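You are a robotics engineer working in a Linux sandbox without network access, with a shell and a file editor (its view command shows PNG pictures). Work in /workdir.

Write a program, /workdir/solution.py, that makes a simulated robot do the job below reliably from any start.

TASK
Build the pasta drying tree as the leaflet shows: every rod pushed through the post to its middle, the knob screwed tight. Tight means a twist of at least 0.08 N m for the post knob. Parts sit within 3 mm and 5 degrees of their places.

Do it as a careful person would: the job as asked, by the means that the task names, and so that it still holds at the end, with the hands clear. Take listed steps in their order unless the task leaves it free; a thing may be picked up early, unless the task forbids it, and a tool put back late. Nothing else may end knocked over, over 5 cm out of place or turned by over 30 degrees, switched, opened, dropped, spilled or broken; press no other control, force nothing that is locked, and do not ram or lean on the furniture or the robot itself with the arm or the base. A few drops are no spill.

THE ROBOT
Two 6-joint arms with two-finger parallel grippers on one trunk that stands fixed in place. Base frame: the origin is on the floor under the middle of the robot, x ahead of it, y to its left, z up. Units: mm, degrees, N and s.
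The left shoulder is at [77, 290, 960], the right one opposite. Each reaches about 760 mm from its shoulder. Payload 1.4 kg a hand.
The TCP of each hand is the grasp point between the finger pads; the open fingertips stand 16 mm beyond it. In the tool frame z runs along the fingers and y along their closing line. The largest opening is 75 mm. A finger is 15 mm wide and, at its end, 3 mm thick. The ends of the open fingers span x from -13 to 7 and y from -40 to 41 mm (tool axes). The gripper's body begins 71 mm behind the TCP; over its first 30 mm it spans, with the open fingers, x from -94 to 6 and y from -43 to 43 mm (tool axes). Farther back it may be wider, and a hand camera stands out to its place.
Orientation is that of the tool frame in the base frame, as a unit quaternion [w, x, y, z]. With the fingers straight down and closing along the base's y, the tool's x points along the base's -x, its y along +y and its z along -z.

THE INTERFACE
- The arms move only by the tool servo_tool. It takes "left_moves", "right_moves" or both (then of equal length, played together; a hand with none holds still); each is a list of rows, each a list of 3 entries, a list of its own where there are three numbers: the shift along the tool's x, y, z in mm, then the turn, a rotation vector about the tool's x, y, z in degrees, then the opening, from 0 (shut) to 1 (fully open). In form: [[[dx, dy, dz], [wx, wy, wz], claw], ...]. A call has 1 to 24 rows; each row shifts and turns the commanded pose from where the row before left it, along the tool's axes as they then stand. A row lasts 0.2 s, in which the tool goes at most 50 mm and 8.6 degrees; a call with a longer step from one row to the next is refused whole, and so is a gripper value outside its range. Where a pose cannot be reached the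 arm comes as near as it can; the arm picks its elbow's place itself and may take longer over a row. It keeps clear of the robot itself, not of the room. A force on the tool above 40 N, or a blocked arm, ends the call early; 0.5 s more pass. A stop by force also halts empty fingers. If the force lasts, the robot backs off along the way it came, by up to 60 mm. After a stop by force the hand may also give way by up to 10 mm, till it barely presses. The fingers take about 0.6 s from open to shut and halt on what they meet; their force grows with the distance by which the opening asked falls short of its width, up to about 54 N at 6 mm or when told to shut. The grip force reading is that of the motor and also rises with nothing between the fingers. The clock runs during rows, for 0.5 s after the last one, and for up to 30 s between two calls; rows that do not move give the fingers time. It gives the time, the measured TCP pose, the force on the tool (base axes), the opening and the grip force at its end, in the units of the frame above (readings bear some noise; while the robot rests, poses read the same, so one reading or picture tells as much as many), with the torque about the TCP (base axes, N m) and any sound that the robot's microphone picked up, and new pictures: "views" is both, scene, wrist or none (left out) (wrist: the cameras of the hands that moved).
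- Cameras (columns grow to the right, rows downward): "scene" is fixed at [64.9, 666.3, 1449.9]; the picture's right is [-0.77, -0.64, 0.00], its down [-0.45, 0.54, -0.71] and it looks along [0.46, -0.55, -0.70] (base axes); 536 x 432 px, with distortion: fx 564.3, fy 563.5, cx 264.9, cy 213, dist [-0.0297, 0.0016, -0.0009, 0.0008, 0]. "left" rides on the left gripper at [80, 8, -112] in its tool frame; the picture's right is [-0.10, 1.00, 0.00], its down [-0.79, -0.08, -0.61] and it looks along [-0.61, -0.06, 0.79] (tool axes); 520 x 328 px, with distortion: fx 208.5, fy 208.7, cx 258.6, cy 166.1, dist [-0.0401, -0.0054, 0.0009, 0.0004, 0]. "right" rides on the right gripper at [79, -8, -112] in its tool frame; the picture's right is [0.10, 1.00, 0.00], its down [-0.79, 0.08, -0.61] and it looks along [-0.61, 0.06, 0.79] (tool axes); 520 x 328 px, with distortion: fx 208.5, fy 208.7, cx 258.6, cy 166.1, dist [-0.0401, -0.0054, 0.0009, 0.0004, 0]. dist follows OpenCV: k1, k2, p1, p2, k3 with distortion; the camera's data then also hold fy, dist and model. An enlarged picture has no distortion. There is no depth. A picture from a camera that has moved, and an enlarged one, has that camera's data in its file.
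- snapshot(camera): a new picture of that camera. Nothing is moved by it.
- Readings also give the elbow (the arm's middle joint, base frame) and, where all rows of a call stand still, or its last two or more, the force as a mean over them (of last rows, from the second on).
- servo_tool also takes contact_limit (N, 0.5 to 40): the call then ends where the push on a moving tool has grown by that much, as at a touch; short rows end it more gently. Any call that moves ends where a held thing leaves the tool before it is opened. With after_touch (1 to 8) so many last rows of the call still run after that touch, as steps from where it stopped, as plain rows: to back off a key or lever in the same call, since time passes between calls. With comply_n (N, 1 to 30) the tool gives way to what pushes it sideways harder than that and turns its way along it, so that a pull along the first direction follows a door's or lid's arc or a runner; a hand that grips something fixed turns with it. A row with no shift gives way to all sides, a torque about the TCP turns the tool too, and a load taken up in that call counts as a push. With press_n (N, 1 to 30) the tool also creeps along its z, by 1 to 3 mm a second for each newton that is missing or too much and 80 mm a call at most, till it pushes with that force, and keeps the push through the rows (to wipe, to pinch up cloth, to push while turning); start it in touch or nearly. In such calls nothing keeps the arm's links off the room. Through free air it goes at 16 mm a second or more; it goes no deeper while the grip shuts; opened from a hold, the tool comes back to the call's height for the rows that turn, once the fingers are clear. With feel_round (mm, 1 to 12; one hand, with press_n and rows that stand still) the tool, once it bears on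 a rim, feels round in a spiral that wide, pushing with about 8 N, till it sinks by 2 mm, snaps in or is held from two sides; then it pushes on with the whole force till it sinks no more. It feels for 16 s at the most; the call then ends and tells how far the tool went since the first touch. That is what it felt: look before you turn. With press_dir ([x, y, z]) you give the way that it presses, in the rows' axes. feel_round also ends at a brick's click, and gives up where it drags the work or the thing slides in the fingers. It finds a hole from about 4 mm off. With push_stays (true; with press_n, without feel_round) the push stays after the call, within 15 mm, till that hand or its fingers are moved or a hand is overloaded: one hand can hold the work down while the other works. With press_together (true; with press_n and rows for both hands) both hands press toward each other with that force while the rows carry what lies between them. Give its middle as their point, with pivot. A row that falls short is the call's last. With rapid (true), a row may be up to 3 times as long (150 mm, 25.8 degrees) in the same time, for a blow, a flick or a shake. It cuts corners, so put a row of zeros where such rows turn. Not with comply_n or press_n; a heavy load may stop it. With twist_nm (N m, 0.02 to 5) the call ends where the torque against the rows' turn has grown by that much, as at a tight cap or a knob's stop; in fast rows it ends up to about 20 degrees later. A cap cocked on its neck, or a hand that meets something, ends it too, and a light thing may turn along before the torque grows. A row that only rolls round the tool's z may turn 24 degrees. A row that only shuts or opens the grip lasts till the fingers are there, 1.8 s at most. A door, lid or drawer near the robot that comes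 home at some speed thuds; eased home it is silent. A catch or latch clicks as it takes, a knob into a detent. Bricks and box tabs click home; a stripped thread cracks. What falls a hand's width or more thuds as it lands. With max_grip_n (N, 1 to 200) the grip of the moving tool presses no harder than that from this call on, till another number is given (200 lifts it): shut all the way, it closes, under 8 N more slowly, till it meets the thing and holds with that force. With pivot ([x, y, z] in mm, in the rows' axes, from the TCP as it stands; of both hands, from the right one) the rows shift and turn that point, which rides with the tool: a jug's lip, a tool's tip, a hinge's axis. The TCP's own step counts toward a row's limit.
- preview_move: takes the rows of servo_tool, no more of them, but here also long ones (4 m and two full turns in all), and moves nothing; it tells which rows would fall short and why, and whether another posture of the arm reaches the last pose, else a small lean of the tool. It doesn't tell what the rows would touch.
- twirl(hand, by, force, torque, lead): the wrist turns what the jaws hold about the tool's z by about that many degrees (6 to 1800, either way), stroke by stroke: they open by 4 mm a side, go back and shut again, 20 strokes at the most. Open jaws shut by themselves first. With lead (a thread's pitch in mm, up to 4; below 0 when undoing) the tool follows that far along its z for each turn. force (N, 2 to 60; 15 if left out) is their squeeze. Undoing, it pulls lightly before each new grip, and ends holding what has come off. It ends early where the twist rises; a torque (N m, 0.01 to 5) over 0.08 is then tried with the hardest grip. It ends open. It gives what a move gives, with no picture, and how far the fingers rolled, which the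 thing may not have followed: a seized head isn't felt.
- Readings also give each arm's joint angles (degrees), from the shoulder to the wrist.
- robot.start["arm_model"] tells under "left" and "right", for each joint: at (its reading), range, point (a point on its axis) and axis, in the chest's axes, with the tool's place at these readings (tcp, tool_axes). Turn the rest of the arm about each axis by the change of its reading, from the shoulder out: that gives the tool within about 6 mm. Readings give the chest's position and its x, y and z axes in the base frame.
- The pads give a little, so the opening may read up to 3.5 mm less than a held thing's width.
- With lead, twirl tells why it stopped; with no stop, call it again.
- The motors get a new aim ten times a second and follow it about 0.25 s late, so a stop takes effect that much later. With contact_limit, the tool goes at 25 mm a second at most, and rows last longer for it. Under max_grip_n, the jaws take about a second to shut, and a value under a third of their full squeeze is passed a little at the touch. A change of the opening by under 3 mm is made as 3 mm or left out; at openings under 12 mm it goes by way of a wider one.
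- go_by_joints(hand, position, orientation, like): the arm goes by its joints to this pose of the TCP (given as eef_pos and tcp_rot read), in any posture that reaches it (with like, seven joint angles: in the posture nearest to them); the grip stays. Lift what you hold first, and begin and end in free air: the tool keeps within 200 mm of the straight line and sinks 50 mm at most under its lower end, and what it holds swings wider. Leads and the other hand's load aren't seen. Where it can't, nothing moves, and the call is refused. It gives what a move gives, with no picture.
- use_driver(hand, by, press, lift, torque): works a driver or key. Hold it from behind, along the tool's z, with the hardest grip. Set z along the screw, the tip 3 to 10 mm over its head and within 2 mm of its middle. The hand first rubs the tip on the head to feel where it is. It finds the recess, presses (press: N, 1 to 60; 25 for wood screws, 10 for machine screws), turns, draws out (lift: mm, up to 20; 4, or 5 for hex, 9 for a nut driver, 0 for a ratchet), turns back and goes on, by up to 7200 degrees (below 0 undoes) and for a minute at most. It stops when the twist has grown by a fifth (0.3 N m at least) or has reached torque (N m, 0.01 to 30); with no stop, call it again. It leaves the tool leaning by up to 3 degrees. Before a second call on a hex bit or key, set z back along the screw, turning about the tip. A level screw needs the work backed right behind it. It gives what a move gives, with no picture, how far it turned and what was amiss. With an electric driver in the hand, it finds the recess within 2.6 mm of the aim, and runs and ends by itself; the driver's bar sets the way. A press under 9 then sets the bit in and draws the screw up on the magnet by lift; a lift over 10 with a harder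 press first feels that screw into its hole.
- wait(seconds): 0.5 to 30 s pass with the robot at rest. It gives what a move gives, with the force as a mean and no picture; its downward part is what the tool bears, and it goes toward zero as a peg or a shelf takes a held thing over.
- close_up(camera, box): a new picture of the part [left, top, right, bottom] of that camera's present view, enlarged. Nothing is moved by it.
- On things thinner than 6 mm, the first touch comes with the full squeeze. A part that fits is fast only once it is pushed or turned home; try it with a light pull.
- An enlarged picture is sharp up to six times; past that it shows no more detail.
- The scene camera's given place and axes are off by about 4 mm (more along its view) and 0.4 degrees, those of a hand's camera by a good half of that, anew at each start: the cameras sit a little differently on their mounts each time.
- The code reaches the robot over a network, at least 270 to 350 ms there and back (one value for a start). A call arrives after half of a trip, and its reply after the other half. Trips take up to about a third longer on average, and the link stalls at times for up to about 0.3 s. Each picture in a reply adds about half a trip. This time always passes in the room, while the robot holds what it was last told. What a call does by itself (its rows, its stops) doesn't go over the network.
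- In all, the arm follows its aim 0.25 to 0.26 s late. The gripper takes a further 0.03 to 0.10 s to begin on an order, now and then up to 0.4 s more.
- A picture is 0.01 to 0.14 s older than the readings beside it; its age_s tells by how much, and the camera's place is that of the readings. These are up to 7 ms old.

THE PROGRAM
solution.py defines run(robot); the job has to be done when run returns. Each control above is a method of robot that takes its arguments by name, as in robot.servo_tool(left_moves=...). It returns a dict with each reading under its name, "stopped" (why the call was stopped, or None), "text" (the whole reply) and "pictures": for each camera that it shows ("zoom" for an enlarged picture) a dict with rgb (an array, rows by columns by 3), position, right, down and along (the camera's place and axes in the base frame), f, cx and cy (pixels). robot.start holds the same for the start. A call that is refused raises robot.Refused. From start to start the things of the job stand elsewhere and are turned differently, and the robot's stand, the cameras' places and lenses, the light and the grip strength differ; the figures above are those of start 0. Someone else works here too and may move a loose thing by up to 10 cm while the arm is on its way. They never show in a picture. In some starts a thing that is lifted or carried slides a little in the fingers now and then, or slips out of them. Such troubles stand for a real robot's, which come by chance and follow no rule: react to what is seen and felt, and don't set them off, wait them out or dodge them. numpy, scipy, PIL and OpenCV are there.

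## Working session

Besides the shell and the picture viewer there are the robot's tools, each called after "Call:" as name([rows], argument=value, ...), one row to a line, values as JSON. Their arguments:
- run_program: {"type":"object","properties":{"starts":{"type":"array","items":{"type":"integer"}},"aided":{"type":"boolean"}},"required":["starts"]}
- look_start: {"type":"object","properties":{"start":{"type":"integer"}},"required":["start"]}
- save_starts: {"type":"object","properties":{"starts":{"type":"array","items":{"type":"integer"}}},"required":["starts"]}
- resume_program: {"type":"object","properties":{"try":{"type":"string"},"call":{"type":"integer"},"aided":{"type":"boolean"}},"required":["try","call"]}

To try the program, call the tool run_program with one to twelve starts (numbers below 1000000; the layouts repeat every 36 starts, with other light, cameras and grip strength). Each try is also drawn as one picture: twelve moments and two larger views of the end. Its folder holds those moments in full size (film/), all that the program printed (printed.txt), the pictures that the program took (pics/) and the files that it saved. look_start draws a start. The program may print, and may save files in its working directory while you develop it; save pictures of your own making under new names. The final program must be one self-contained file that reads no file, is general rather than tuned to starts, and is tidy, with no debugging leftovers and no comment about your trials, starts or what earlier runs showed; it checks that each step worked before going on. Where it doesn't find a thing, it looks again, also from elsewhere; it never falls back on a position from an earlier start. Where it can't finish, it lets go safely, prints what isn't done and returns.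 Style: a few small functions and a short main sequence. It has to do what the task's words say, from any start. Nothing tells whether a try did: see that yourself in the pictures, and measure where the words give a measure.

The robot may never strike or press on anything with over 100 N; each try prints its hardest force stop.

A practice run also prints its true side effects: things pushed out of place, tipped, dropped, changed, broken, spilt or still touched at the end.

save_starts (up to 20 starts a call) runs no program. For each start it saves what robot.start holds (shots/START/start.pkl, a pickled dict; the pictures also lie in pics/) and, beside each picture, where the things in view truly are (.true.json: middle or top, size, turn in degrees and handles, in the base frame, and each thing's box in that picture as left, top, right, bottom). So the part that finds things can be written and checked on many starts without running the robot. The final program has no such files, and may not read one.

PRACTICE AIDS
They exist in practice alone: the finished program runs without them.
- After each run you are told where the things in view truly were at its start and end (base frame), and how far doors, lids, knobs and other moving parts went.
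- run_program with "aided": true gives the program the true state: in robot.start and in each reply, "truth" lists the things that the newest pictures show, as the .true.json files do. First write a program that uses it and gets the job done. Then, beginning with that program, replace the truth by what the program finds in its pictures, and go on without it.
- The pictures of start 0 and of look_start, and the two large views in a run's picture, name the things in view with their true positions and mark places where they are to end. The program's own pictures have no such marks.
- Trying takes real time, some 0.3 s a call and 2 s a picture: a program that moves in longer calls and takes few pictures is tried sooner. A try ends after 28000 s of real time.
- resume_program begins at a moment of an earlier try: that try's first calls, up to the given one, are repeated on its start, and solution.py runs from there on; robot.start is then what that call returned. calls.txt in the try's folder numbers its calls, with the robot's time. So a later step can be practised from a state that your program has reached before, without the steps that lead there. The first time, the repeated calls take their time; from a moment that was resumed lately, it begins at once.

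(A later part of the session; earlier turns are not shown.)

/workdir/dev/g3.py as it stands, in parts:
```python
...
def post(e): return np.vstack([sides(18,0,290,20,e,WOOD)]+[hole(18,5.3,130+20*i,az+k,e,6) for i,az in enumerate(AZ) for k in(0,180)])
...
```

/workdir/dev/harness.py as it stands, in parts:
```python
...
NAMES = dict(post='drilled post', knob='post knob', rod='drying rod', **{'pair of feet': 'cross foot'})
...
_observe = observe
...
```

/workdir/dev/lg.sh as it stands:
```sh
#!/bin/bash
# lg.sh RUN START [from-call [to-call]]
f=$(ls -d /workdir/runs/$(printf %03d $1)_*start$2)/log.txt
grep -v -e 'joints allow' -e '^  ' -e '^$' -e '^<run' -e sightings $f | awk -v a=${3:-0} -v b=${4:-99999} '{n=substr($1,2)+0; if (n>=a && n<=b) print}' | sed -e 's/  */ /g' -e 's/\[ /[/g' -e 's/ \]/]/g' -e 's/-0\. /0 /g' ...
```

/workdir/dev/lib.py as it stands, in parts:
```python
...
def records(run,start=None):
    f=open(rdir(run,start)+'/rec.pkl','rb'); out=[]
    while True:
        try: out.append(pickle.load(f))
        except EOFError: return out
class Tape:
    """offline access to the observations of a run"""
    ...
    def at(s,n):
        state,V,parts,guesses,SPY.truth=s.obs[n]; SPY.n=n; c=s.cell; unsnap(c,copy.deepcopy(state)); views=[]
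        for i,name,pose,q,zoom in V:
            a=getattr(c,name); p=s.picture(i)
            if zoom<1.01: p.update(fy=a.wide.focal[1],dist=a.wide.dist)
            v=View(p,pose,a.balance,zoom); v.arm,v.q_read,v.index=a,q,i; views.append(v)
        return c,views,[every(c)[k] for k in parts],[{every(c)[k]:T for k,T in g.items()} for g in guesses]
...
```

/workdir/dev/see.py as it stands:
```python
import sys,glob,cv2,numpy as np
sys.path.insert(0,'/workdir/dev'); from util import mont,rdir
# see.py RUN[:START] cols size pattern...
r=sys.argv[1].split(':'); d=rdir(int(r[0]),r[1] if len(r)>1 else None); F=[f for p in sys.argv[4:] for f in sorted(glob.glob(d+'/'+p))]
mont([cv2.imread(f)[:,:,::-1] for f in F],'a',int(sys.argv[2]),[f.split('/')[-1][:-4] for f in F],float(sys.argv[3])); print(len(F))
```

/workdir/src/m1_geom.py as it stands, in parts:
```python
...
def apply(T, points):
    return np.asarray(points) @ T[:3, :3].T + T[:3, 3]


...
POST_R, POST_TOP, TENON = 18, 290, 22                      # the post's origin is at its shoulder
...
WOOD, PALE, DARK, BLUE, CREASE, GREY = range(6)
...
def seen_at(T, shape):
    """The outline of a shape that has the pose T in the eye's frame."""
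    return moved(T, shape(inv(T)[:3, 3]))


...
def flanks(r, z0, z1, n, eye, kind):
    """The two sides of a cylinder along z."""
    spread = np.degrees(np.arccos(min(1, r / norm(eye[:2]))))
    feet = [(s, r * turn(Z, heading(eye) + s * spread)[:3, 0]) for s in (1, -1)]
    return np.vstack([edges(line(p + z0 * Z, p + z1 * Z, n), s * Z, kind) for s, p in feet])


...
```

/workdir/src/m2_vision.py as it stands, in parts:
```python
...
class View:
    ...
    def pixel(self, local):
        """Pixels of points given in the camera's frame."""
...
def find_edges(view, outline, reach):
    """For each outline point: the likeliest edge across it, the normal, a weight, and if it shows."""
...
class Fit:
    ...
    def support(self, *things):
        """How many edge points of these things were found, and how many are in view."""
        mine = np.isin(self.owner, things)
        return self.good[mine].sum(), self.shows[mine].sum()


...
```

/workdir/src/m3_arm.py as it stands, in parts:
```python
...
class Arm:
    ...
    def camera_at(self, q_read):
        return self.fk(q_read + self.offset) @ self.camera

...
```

View /workdir/runs/031_start3/film.png

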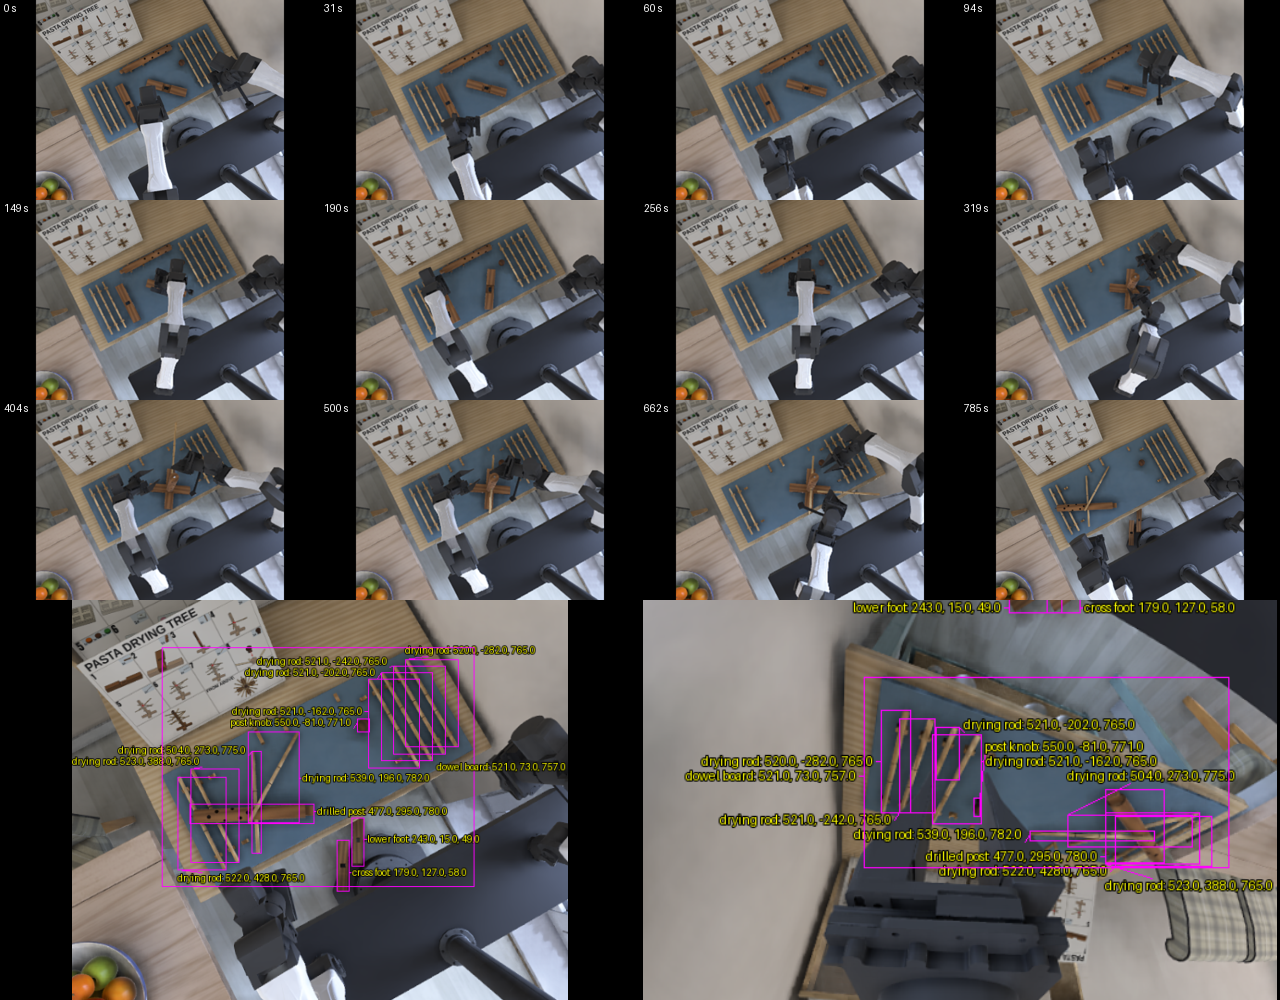

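```bash
cd /workdir; cat dev/util.py dev/draw.py; python3 dev/see.py 31:3 1 1 o0201* o0297* o0383*
```

```text
import numpy as np, cv2, pickle
def load(run):
    import glob
    d=glob.glob(f'/workdir/runs/{run:03d}_*')[0]
    return pickle.load(open(d+'/log.pkl','rb'))
def mont(ims,name,cols=3,labels=None,size=None):
    h=max(i.shape[0] for i in ims); w=max(i.shape[1] for i in ims)
    out=np.zeros((h*((len(ims)+cols-1)//cols),w*cols,3),np.uint8)
    for k,im in enumerate(ims):
        im=np.ascontiguousarray(im).copy()
        if labels: cv2.putText(im,str(labels[k]),(4,18),0,0.6,(255,255,0),2)
        out[k//cols*h:k//cols*h+im.shape[0],k%cols*w:k%cols*w+im.shape[1]]=im
    if size: out=cv2.resize(out,None,fx=size,fy=size,interpolation=cv2.INTER_AREA)
    cv2.imwrite('/workdir/pics/'+name+'.png',out[:,:,::-1])
def pics(L):
    return [(i,c,p) for i,(n,k,r,t) in enumerate(L) for c,p in r.get('pictures',{}).items()]
import glob
def rdir(run,start=None): return sorted(glob.glob(f'/workdir/runs/{run:03d}_*'+('' if start is None else f'start{start}')))[0]
def load(run,start=None): return pickle.load(open(rdir(run,start)+'/log.pkl','rb'))
def overlay(views,things,scale=1):
    out=[]
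    for v in views:
        im=np.uint8(np.clip(v.layers[...,:3]*(150/np.percentile(v.layers[...,:3],85))-3,0,255)); im=cv2.resize(im,None,fx=scale,fy=scale,interpolation=cv2.INTER_CUBIC)
        for pose,shape,*o in things:
            if o and v not in o: continue
            E=seen_at(inv(v.pose)@pose,shape); E=E[E[:,7]>0]
            if not len(E): continue
            e,n,w,sh=find_edges(v,E,2); uv=v.pixel(E[:,:3]); good=(w>.2)&(np.abs(((uv-e)*n).sum(1))<1.2)
            for p,g,s,ok in zip(uv,good,sh,v.shows(uv)):
                if ok: cv2.circle(im,tuple(int(round(((q+.5)*scale-.5)*8)) for q in p),8,(0,255,0) if g else (255,0,0) if s else (255,255,0),-1,cv2.LINE_AA,3)
        out.append(im)
    return out
def campose(p): return frame(p['position'],np.array(p['right']),np.array(p['along']))
3
```

View /workdir/pics/a.png

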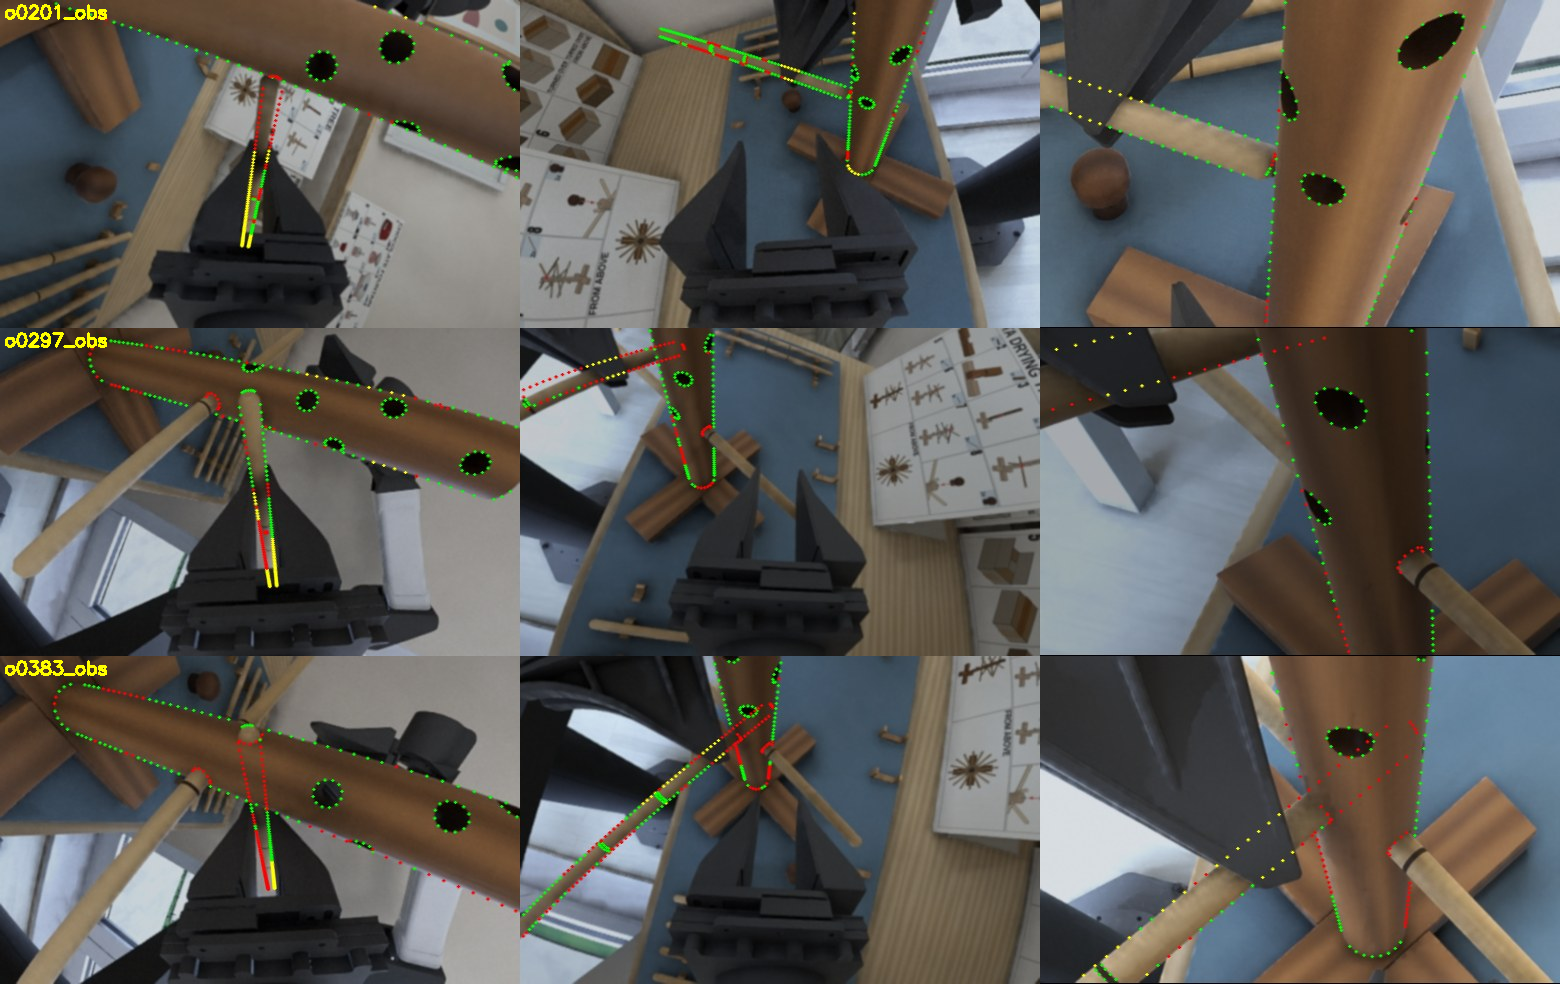

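```bash
cd /workdir; dev/lg.sh 31 7 | sed -n '/STEP 4/,/STEP 5/p' | cut -c1-200
```

```text
[152] === STEP 4 stand the post
[152] fetch post left 9.1 [6.2 4.9 69.4 115.4 39.7 -96.9]
[157] obs left [-0.7 -0.5 1.4 0.2 0 0.1] post [-0.5 0.5 0 0 0 0.1] 125/137 [83]
[157] post true [511 -109 774] y-137 t90 err [1 -1 0]
[159] obs left [-0.1 0.1 -0.3 0 0 0] post [1.2 2.2 0 0 0 0.2] 100/107 [67]
[159] post true [511 -109 774] y-137 t90 err [3 2 0]
[161] fingers left 0 35.2
[163] obs left [0 0 0 0 0 0] post [-0.7 0.7 -0.4 -0.5 -0.5 -0.2] 78/87 [51]
[163] post true [510 -108 819] y155 t90 err [1 0 3]
[171] obs left [2.5 2.7 -0.7 0 0.4 0.3] right [-0.5 -0.2 -1.5 -0.2 0.7 0.4] pair [0.4 -2 0 0 0 0.7] post [-0.1 -0.1 0.4 0 0.5 0.2] 5/12 74/98 317/354 110/116 [214]
[171] pair of feet true [368 -3 764] y49 t0 err [1 0 0] | post true [368 -3 958] y-43 t1 err [2 5 -2]
[171] joint [6.3 3.8 -18.5 0 1.3 0.8] [0.7 -1.9 -3.9]
[172] by readings [1.1 -0.2 0.1 0.2 0.2 0]
[173] by readings [0.4 -0.2 -1 0 -0.1 -0.1]
[176] obs left [0.3 -0.3 0.2 0 0 0] right [0 0 0 0 0 0] pair [-0.1 0.3 0 0 0 0] post [0 0 0 0.1 0.1 0] 10/44 73/92 270/319 119/135 [196, 184, 194, 101, 193, 193, 84, 189, 51, 106, 50, 195, 197, 192, 8
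[176] pair of feet true [368 -3 764] y49 t0 err [1 0 0] | post true [367 -8 941] y-42 t0 err [2 5 -2]
[176] joint [-0.1 -0.4 -0.6 0 -0.1 0] [-0.9 0.1 -1.2]
[180] obs left [-0.3 -0.3 0.8 -0.1 -0.1 0.1] right [0 0 0 0 0 0] pair [0.1 -0.1 0 0 0 0] post [0 0 -0.4 -0.1 0 0] 8/45 71/88 261/305 112/126 [183, 155, 92, 50, 183, 178, 188, 106, 181, 56, 186, 38, 18
[180] pair of feet true [368 -3 764] y49 t0 err [1 0 0] | post true [368 -8 938] y-42 t1 err [1 4 -2]
[180] joint [-3 -1.1 1.8 0.1 -0.9 -0.2] [-2.1 0.9 -0.2]
[185] obs left [-2 -1.5 0.2 0.1 -0.1 -0.2] right [0 0 0 0 0 0] pair [0.3 -0.2 0 0 0 0] post [0 -0.2 1.5 -0.2 -0.1 0] 25/39 68/89 265/301 108/126 [199, 190, 191, 190, 206]
[185] pair of feet true [368 -3 764] y49 t0 err [1 0 0] | post true [368 -6 938] y-42 t1 err [2 1 0]
[185] joint [-4.5 -2.4 0 0.4 -0.9 0.3] [0.3 1.3 -1.7]
[190] obs left [0 -0.7 0 0.1 -0.1 0] right [0 0 0 0 0 0] pair [-0.3 0.1 0 0 0 -0.2] post [0 0.1 -0.8 0 0.2 0] 41/57 71/99 276/320 101/125 [210]
[190] pair of feet true [368 -3 764] y49 t0 err [1 0 0] | post true [367 -3 936] y-42 t0 err [2 2 0]
[190] joint [1.3 1 1.8 0.1 0 -0.5] [-0.8 1.6 -0.2]
[194] obs left [0.7 -0.9 -0.2 0 -0.1 0] right [0 0 0 0 0 0] pair [-1.4 0.2 0 0 0 -0.7] post [0.1 0.1 -0.3 0.3 0 0.1] 32/39 67/82 267/309 86/114 [212]
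[194] pair of feet true [366 -3 764] y48 t0 err [2 0 0] | post true [366 -4 925] y-43 t1 err [2 1 0]
[194] joint [1.1 1.4 13 -0.5 0.3 -0.3] [-0.9 -0.6 -1.5]
[198] obs left [-0.3 0 0 0 0 -0.1] right [0 0 0 0 0 0] pair [0.2 -0.2 0 0 0 -0.6] post [0.8 0.1 0.1 0.3 0.2 0.1] 5/5 51/77 264/306 89/112 [176]
[198] pair of feet true [367 -3 764] y48 t0 err [1 0 0] | post true [365 -3 916] y-43 t0 err [2 1 -1]
[198] joint [1.5 1.2 22.8 -0.3 0.1 -0.4] [-0.6 -0.5 -2.3]
[200] fingers left 50 50.1
[201] said ["left hand out of reach, approached as far as the arm can: row 5 (row 5: the arm would meet the robot's body; short by 10.0 mm and 0.0 degrees)"]
[203] obs left [-0.6 0 1.7 0 -0.1 -0.1] right [0 0 0 0 0 0] pair [0.3 -0.4 0 0 0 -0.3] post [0.1 -0.1 1.9 0.2 0.1 0] 19/22 101/109 162/177 79/89 [239]
[203] pair of feet true [367 -3 764] y48 t0 err [1 0 0] | post true [367 -3 916] y-43 t0 err [1 0 1]
[203] seated [0.1 0 21.2 0.2 -0.1 0]
[203] === checkpoint 5 call 203 t 413.6 real 259 cpu 46
[203] === STEP 5 fit rod 1
```

```bash
cd /workdir; python3 dev/see.py 31:7 1 1 o0171* o0176* o0190*
```

```text
3
```

View /workdir/pics/a.png

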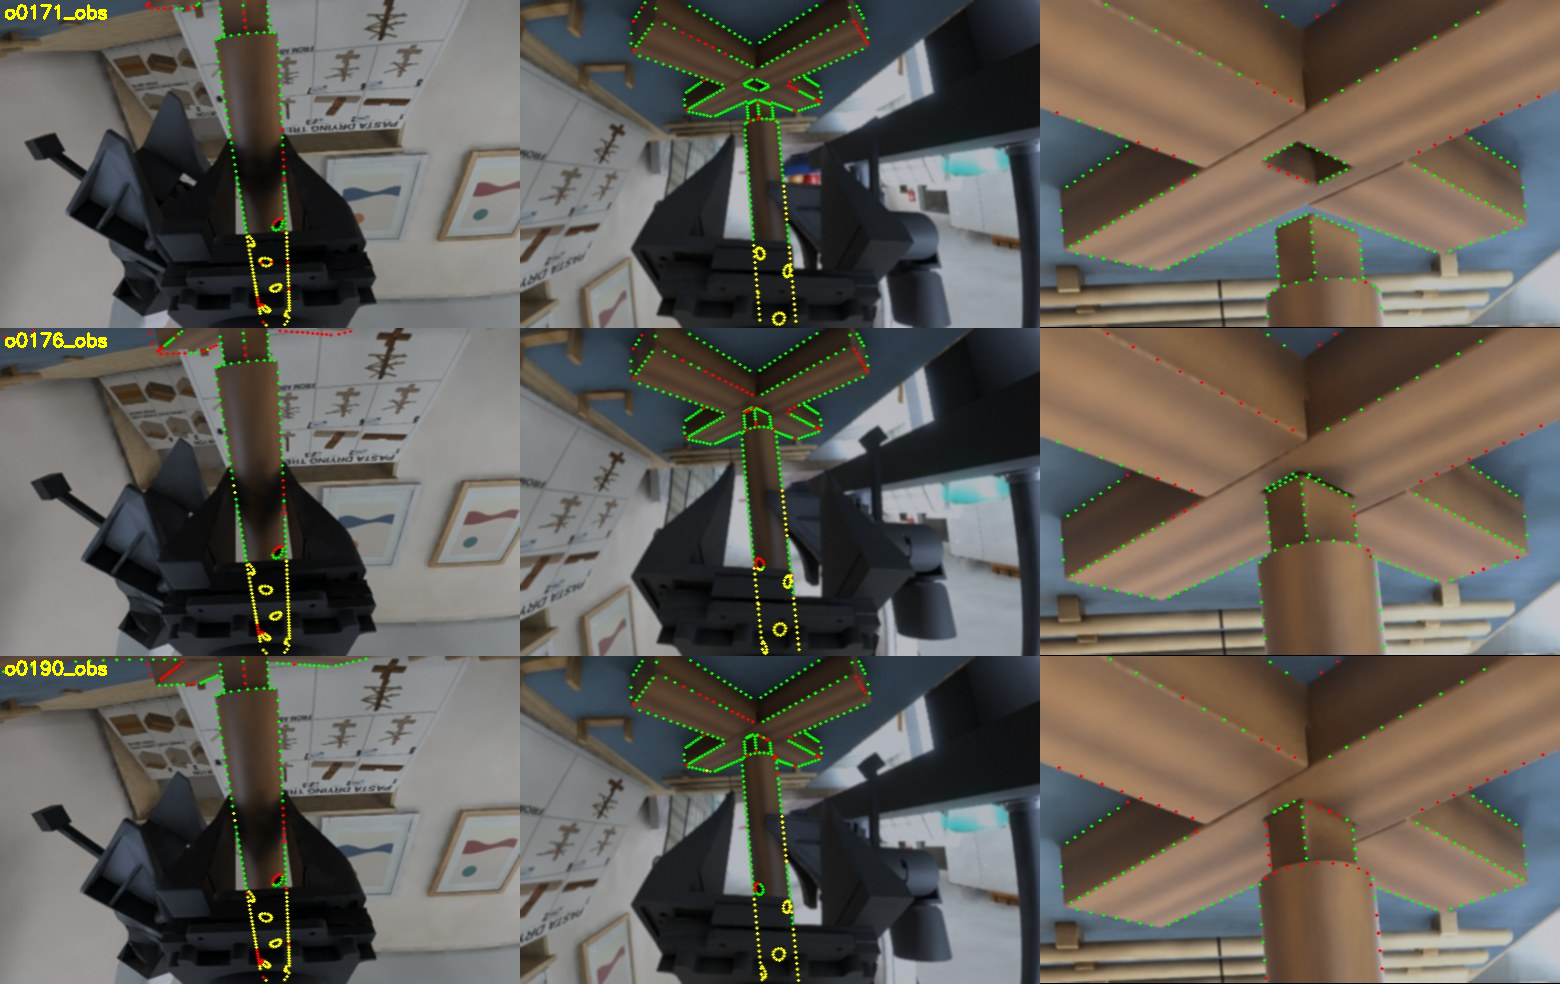

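```bash
cd /workdir; cat > dev/h1.py <<'E'
exec(open('/workdir/dev/lib.py').read())
log=lambda *a:0
show=lambda *a,**k:0
def res(v,pose,shape):
    E=seen_at(inv(v.pose)@pose,shape); E=E[E[:,7]>0]
    if len(E)<2: return np.zeros(0),np.zeros(0)
    e,n,w,sh=find_edges(v,E,3); uv=v.pixel(E[:,:3]); r=((e-uv)*n).sum(1); ok=(w>.5)&sh
    return r[ok],(r*E[:,2]/v.focal[0])[ok]
for run,st in ((31,3),(31,7)):
    t=Tape(run,st)
    for n in sorted(t.obs)[::2]:
        c,views,parts,g=t.at(n)
        if c.post not in parts or len(views)<2 or c.post.lies[2,2]<.9: continue
        try: _observe(c,views,*parts,guesses=g)
        except Missing: continue
        out=[]
        for v in views:
            v.pose=v.arm.camera_at(v.q_read)
            both=[res(v,c.post.pose,lambda eye,k=k:flanks(POST_R,0,POST_TOP,80,eye,WOOD)[80*k:80*k+80]) for k in (0,1)]
            if min(len(b[0]) for b in both)>5: out.append('z%.1f px %.2f mm %.2f'%(v.zoom,np.mean([np.median(b[0]) for b in both]),np.mean([np.median(b[1]) for b in both])))
        print(st,n,c.post.on and c.post.on.name,out)
E
python3 dev/h1.py 2>&1 | tail -40
```

```text
3 165 pair of feet ['z1.0 px -0.10 mm -0.11', 'z1.0 px -0.24 mm -0.27']
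3 186 None ['z1.0 px -0.15 mm -0.10', 'z1.0 px -0.14 mm -0.15', 'z2.9 px -0.03 mm -0.01']
3 196 None ['z1.0 px -0.12 mm -0.05', 'z1.0 px -0.11 mm -0.10', 'z2.9 px 0.01 mm 0.00']
3 205 None ['z1.0 px -0.19 mm -0.08', 'z1.0 px -0.17 mm -0.15', 'z2.9 px -0.10 mm -0.03']
3 214 None ['z1.0 px -0.22 mm -0.11', 'z1.0 px 0.01 mm 0.00', 'z2.5 px 0.25 mm 0.08']
3 225 None ['z1.0 px -0.06 mm -0.07', 'z2.4 px 0.02 mm 0.01']
3 233 None ['z1.0 px -0.12 mm -0.06', 'z1.0 px 0.06 mm 0.05', 'z2.4 px 0.15 mm 0.06']
3 242 None ['z1.0 px -0.17 mm -0.09', 'z1.0 px -0.03 mm -0.01', 'z2.5 px 0.10 mm 0.04']
3 252 None ['z1.0 px -0.12 mm -0.05', 'z1.0 px -0.21 mm -0.21', 'z2.5 px -0.04 mm -0.02']
3 261 None ['z1.0 px -0.13 mm -0.06', 'z1.0 px -0.10 mm -0.09', 'z2.5 px -0.15 mm -0.05']
3 274 None ['z1.0 px -0.12 mm -0.06', 'z1.0 px -0.06 mm -0.06', 'z2.5 px 0.01 mm 0.01']
3 332 None ['z1.0 px -0.05 mm -0.04', 'z1.0 px -0.29 mm -0.33', 'z3.0 px 0.22 mm 0.08']
3 349 None ['z1.0 px -0.50 mm -0.31', 'z1.0 px -0.34 mm -0.24', 'z3.0 px -0.02 mm -0.01']
3 367 None ['z1.0 px -0.33 mm -0.20', 'z1.0 px -0.41 mm -0.31', 'z2.7 px -0.08 mm -0.05']
3 379 None ['z1.0 px -0.19 mm -0.07', 'z1.0 px -0.43 mm -0.32', 'z2.7 px -0.24 mm -0.08']
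7 203 pair of feet ['z1.0 px -0.10 mm -0.09', 'z1.0 px -0.42 mm -0.42']
7 242 None ['z1.0 px -0.10 mm -0.07', 'z2.1 px 0.04 mm 0.01']
7 250 None ['z1.0 px -0.04 mm -0.01', 'z1.0 px -0.11 mm -0.08', 'z2.0 px -0.01 mm -0.00']
7 259 None ['z1.0 px -0.12 mm -0.05', 'z1.0 px -0.19 mm -0.12', 'z1.6 px -0.09 mm -0.03']
7 269 None ['z1.0 px -0.26 mm -0.18', 'z1.6 px -0.47 mm -0.16']
7 277 None ['z1.0 px -0.16 mm -0.06', 'z1.0 px -0.20 mm -0.14', 'z1.6 px -0.24 mm -0.12']
7 285 None ['z1.0 px -0.19 mm -0.07', 'z1.0 px -0.24 mm -0.19', 'z1.6 px -0.51 mm -0.23']
7 293 None ['z1.0 px -0.29 mm -0.10', 'z1.0 px -0.21 mm -0.14', 'z1.5 px -0.34 mm -0.15']
7 301 None ['z1.0 px -0.26 mm -0.09', 'z1.0 px -0.19 mm -0.13', 'z1.5 px -0.32 mm -0.14']
7 310 None ['z1.0 px -0.29 mm -0.08', 'z1.0 px -0.12 mm -0.09', 'z1.6 px -0.14 mm -0.06']
7 320 None ['z1.0 px -0.11 mm -0.07', 'z1.0 px -0.22 mm -0.15', 'z1.5 px -0.28 mm -0.12']
7 329 None ['z1.0 px -0.12 mm -0.07', 'z1.0 px -0.15 mm -0.10', 'z1.5 px -0.11 mm -0.04']
7 341 None ['z1.0 px -0.19 mm -0.11', 'z1.0 px -0.16 mm -0.10', 'z1.5 px -0.15 mm -0.07']
7 349 None ['z1.0 px -0.09 mm -0.04', 'z1.0 px 0.02 mm 0.01', 'z1.5 px 0.03 mm 0.02']
7 358 None ['z1.0 px -0.12 mm -0.05', 'z1.0 px -0.11 mm -0.08', 'z1.5 px -0.13 mm -0.06']
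7 371 None ['z1.0 px -0.08 mm -0.03', 'z1.0 px -0.04 mm -0.03', 'z1.5 px -0.01 mm -0.01']
```

```bash
cd /workdir; nproc; free -g | head -2; cat > dev/bench.py <<'E'
# bench.py RUN:START ... : replays the observations, prints shares and errors
exec(open('/workdir/dev/lib.py').read())
import multiprocessing as mp
log=lambda *a:0
show=lambda *a,**k:0
LAST=[None]
def noted(views,fit,start,scores): LAST[0]=(fit,len(scores))
TAPES={}
def terr(part):
    T=[t for t in SPY.truth if t['name']==NAMES.get(part.name,part.name)]
    if not T: return np.full(3,np.nan)
    mid=apply(part.pose,[0,0,dict(post=140,knob=19).get(part.name,0)]); t=min(T,key=lambda t:norm(t['centre']-mid)); return mid-t['centre']
def job(a):
    global SPY
    key,n=a
    if key not in TAPES: TAPES[key]=Tape(*key); TAPES[key].spy=SPY
    t=TAPES[key]; SPY=t.spy; c,views,parts,g=t.at(n); t0=time.process_time(); ok=True
    try: _observe(c,views,*parts,guesses=g)
    except Missing: ok=False
    fit,tries=LAST[0]
    sh=[fit.support(*[k for k,p in enumerate(fit.pairs) if p[1] is q]) for q in parts]
    rel=terr(parts[-1])-terr(parts[0]) if len(parts)>1 else terr(parts[0])
    return key,n,ok,[p.name[:4] for p in parts],sh,rel,time.process_time()-t0,tries
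if __name__=='__main__':
    jobs=[]
    for s in [a for a in sys.argv[1:] if a[0]!='-']:
        r=[int(x) for x in s.split(':')]; key=tuple(r[:2]); lo,hi=(r[2:]+[0,99999][len(r)-2:])
        jobs+=[(key,x[1]) for x in records(*key) if x[0]=='observe' and lo<=x[1]<=hi]
    R=mp.Pool(os.cpu_count()).map(job,jobs,chunksize=4)
    for key,n,ok,names,sh,rel,t,tries in R:
        if '-v' in sys.argv or not ok or min(a/max(b,1) for a,b in sh)<.6: print(key,n,'' if ok else 'MISSING',names,['%d/%d'%s for s in sh],rel,tries)
    by=collections.defaultdict(list)
    for key,n,ok,names,sh,rel,t,tries in R:
        for nm,(a,b) in zip(names,sh): by[nm].append(a/max(b,1))
    print({k:np.percentile(100*np.array(v),[0,10,50]).round() for k,v in by.items()})
    E=np.array([r[5] for r in R if len(r[3])>1 and r[2]]); print('rel rms',np.sqrt(np.nanmean(E**2,0)).round(2).tolist(),'cpu %.2f'%np.mean([r[6] for r in R]),'tries %.1f'%np.mean([r[7] for r in R]),len(R))
E
time python3 dev/bench.py 31:3:0:383 31:7 31:15 31:0 | tail -70 | cut -c1-150
```

```text
2
               total        used        free      shared  buff/cache   available
Mem:               3           0           3           0           0           3
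(31, 3) 64  ['lowe'] ['46/81'] [-0.2  2.4  0.6] 25
(31, 3) 209  ['post', 'rod'] ['297/333', '184/307'] [0.5 2.3 0.7] 27
(31, 3) 214  ['post', 'rod'] ['307/354', '140/327'] [ 1.5  1.8 -0.3] 26
(31, 3) 218  ['post', 'rod'] ['177/200', '144/319'] [ 1.5  2.1 -0.1] 25
(31, 3) 229  ['post', 'rod'] ['241/268', '196/348'] [0.1 1.5 0.1] 29
(31, 3) 242  ['post', 'rod'] ['300/349', '206/353'] [0.2 0.8 0.5] 30
(31, 3) 246  ['post', 'rod'] ['291/339', '182/341'] [0.1 0.7 0.4] 25
(31, 3) 257  ['post', 'rod'] ['292/333', '192/347'] [ 0.2 -0.4  0.5] 30
(31, 3) 261  ['post', 'rod'] ['285/326', '194/346'] [ 0.1 -0.5  0.3] 25
(31, 3) 274  ['post', 'rod'] ['298/341', '203/350'] [ 0.1 -0.9  0.3] 30
(31, 3) 297 MISSING ['post', 'rod'] ['265/347', '57/160'] [-0.7  0.6  0.5] 25
(31, 3) 306  ['post', 'rod'] ['272/373', '108/224'] [ 0.4 -1.1  0.1] 25
(31, 3) 314 MISSING ['post', 'rod'] ['186/260', '120/287'] [-1.1 -0.3  3.3] 25
(31, 3) 323 MISSING ['post', 'rod'] ['264/354', '65/168'] [-7.7  3.9  4.4] 25
(31, 3) 332  ['post', 'rod'] ['266/351', '116/254'] [-0.4 -0.8 -0.5] 25
(31, 3) 340 MISSING ['post', 'rod'] ['171/244', '110/265'] [ 0.5 -0.8 -0. ] 25
(31, 3) 349 MISSING ['post', 'rod'] ['253/355', '89/212'] [-2.3  3.1 -0.3] 25
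(31, 3) 358 MISSING ['post', 'rod'] ['248/359', '64/178'] [-2.6  2.3  0.4] 25
(31, 3) 367  ['post', 'rod'] ['251/362', '98/218'] [-0.6 -1.1 -0.8] 25
(31, 3) 375  ['post', 'rod'] ['165/257', '120/258'] [ 0.4 -0.5 -0.3] 25
(31, 3) 379  ['post', 'rod'] ['186/282', '122/274'] [-0.4 -0.6 -0.7] 27
(31, 3) 383 MISSING ['post', 'rod'] ['213/326', '120/300'] [ 1.9  4.3 -1.3] 27
(31, 7) 225 MISSING ['post', 'rod'] ['285/302', '60/143'] [1.5 3.1 0.3] 25
(31, 7) 254  ['post', 'rod'] ['276/300', '154/278'] [ 0.8 -0.2  1.7] 27
(31, 7) 259  ['post', 'rod'] ['300/322', '161/313'] [1.3 1.  1. ] 26
(31, 7) 277  ['post', 'rod'] ['245/271', '152/279'] [ 0.2  0.2 -0.4] 29
(31, 7) 281  ['post', 'rod'] ['259/287', '159/280'] [ 0.3 -0.2 -0.3] 29
(31, 7) 285  ['post', 'rod'] ['261/289', '162/276'] [-0.5 -0.4 -0.3] 29
(31, 7) 289  ['post', 'rod'] ['261/287', '153/278'] [ 0.4 -0.2 -0.5] 29
(31, 7) 293  ['post', 'rod'] ['263/287', '159/285'] [ 0.3 -0.1 -0.5] 29
(31, 7) 297  ['post', 'rod'] ['264/288', '157/287'] [-0.7 -0.2 -0.5] 29
(31, 7) 301  ['post', 'rod'] ['265/290', '158/284'] [-0.6 -0.2 -0.5] 29
(31, 7) 305  ['post', 'rod'] ['266/294', '157/282'] [ 0.4 -0.2 -0.6] 29
(31, 7) 310  ['post', 'rod'] ['237/259', '146/301'] [0.7 0.8 0.4] 30
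(31, 7) 314  ['post', 'rod'] ['215/241', '130/296'] [0.7 0.9 0.5] 25
(31, 7) 329  ['post', 'rod'] ['276/311', '138/282'] [-0.  -0.8 -0.6] 30
(31, 7) 333  ['post', 'rod'] ['281/310', '136/278'] [-0.1 -0.8 -0.8] 25
(31, 7) 341  ['post', 'rod'] ['292/314', '162/275'] [ 0.6 -0.7  0. ] 29
(31, 7) 345  ['post', 'rod'] ['293/313', '165/278'] [-0.4  0.3 -0.3] 29
(31, 7) 354  ['post', 'rod'] ['284/310', '159/296'] [0.  0.  0.5] 30
(31, 7) 358  ['post', 'rod'] ['280/308', '162/300'] [-0.   0.   0.3] 25
(31, 7) 366  ['post', 'rod'] ['284/318', '160/268'] [-0.5 -0.3 -0.3] 29
(31, 7) 371  ['post', 'rod'] ['278/312', '148/287'] [0.1 0.2 0.2] 30
(31, 15) 67 MISSING ['knob'] ['14/54'] [ 6.9 -4.1  0. ] 25
(31, 15) 72 MISSING ['knob'] ['19/49'] [ 4.4 -4.7 -3.3] 25
(31, 15) 76  ['knob'] ['26/45'] [ 4.7  1.7 -3.6] 18
(31, 15) 80  ['knob'] ['29/52'] [  4.5   2.5 -11.1] 25
{'lowe': array([57., 67., 78.]), 'cros': array([66., 69., 82.]), 'post': array([64., 73., 89.]), 'pair': array([77., 80., 86.]), 'rod': array([36., 43
rel rms [0.83, 1.22, 0.67] cpu 0.62 tries 11.1 173
real	0m58.400s
user	1m52.616s
sys	0m0.537s
```

```bash
cd /workdir; dev/lg.sh 31 15 50 100 | cut -c1-170; python3 dev/see.py 31:15 3 1 o006* o007* o008*
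```

```text
[58] candidates lower foot [66 27 0]
[58] candidates cross foot [56 54 54 53 53 53 42 41]
[58] candidates knob [62 25 24]
[58] search lower foot [484.5 -50.2 763.8 0 0.1 -67] 0.67 False true [481 -51 764] y113 t0 err [4 1 0]
[58] candidates cross foot [66 48 46 45 40 37 35 32]
[58] candidates knob [62 31 27]
[58] search cross foot [556 432.9 756.1 -22.9 -0.2 2.6] 0.67 True true [551 428 760] y-179 t22 err [5 5 -4]
[58] candidates knob [62 11 0]
[58] search knob [366.4 -79 752 -2.4 -1.9 0.1] 0.62 False true [363 -79 771] y-138 t0 err [3 0 0]
[58] === checkpoint 1 call 58 t 116.0 real 97 cpu 31
[58] === STEP 1 choose the site
[58] site [461.9 0 764 0 0 -48] 5.556978528874314
[58] === checkpoint 2 call 58 t 116.0 real 107 cpu 39
[58] === STEP 2 lay the lower foot
[59] said ["left hand out of reach, approached as far as the arm can: row 17 (row 17: the arm would meet the robot's body; short by 4.0 mm and 0.0 degrees)"]
[60] obs left [1.1 2.1 -2.9 0 0.1 -0.1] knob [2.9 -2.1 0 0 0 0] 53/56 [33]
[60] knob true [363 -79 771] y-138 t0 err [6 -2 0]
[62] obs left [1 -0.2 1 0 0 0] knob [-0.7 2 0 0 0 -0.1] 54/58 [35]
[62] knob true [363 -79 771] y-138 t0 err [6 0 0]
[65] fingers left 0 32.2
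[67] obs left [0 0 0 0 0 0] knob [0.9 -0.3 7.8 -0.8 -2.8 1.5] 14/50 [-6, -6, -6, -6, -7, -5, -2, -6, -5, -10, -2, -6, 0, -10, -6, 0]
[67] TROUBLE the knob is not where it was lay_lower_foot:1493 set_aside:1347 pick:1295 observe:1916 observe:1169
[72] obs left [1.2 1.7 -3.8 0.1 -1 -0.2] knob [-1.4 1.6 1.1 -0.3 -0.2 0] 19/49 [-4, 1, -5, -5, -5, -5, -5, 1, -5, 4, -4, -5, -5, -5, -2, -5]
[72] TROUBLE the knob is not where it was lay_lower_foot:1493 set_aside:1348 put_down:1307 observe:1916 observe:1169
[76] obs left [3.1 -2.8 2.3 1 -1.9 1] knob [-1.4 1.5 1.3 0.1 0.2 -0.1] 16/48 [-5, 0, -2, -3, -3, -3, -3, -3, -3, -3, -3, -3, -3, -3, -6, -3]
[76] TROUBLE the knob is not where it was lay_lower_foot:1497 fetch:1368 set_aside:1348 put_down:1307 observe:1916 observe:1169
[80] obs left [-2.2 -4.2 -0.2 0.6 -0.8 0.2] knob [-1.6 3.8 2 -1.4 -0.2 0.4] 30/55 [-5, 0, 9, 0, 10, 10, 10, 1, 10, 10, 10, -3, 0, 10, -8, -2]
[80] knob true [510 194 819] y-152 t1 err [9 -7 -2]
[82] fingers left 54 54.0
[84] obs left [-1.7 0.1 -0.7 0 -0.1 0] knob [-2.7 0.2 0 0 0 -0.1] 58/58 [40]
[84] knob true [504 193 771] y-152 t0 err [7 -4 0]
[84] fetch lower foot left 29.7 [45 0 9 -173.9 0 46.6]
[89] obs left [0.6 0.5 -0.5 0 0.1 0] lower [-0.1 -0.8 0 0 0 -0.3] 105/116 [71]
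[89] lower foot true [481 -51 764] y113 t0 err [3 0 0]
[91] obs left [0 0 0 0 0.1 0] lower [0.3 -0.1 0 0 0 0.1] 96/112 [62]
[91] lower foot true [481 -51 764] y113 t0 err [4 0 0]
[93] fingers left 0 43.4
[95] obs left [0 0 0 0 0 0] lower [-0.4 -0.6 0.1 -0.3 -0.4 -0.2] 79/104 [46]
[95] lower foot true [479 -50 810] y113 t1 err [6 1 1]
[98] obs left [0 0 0 0 0 0] lower [0 -0.1 -0.1 0.1 0 0] 77/104 [45]
[98] lower foot true [457 1 807] y132 t1 err [5 1 0]
[100] fingers left 62 61.6
8
```

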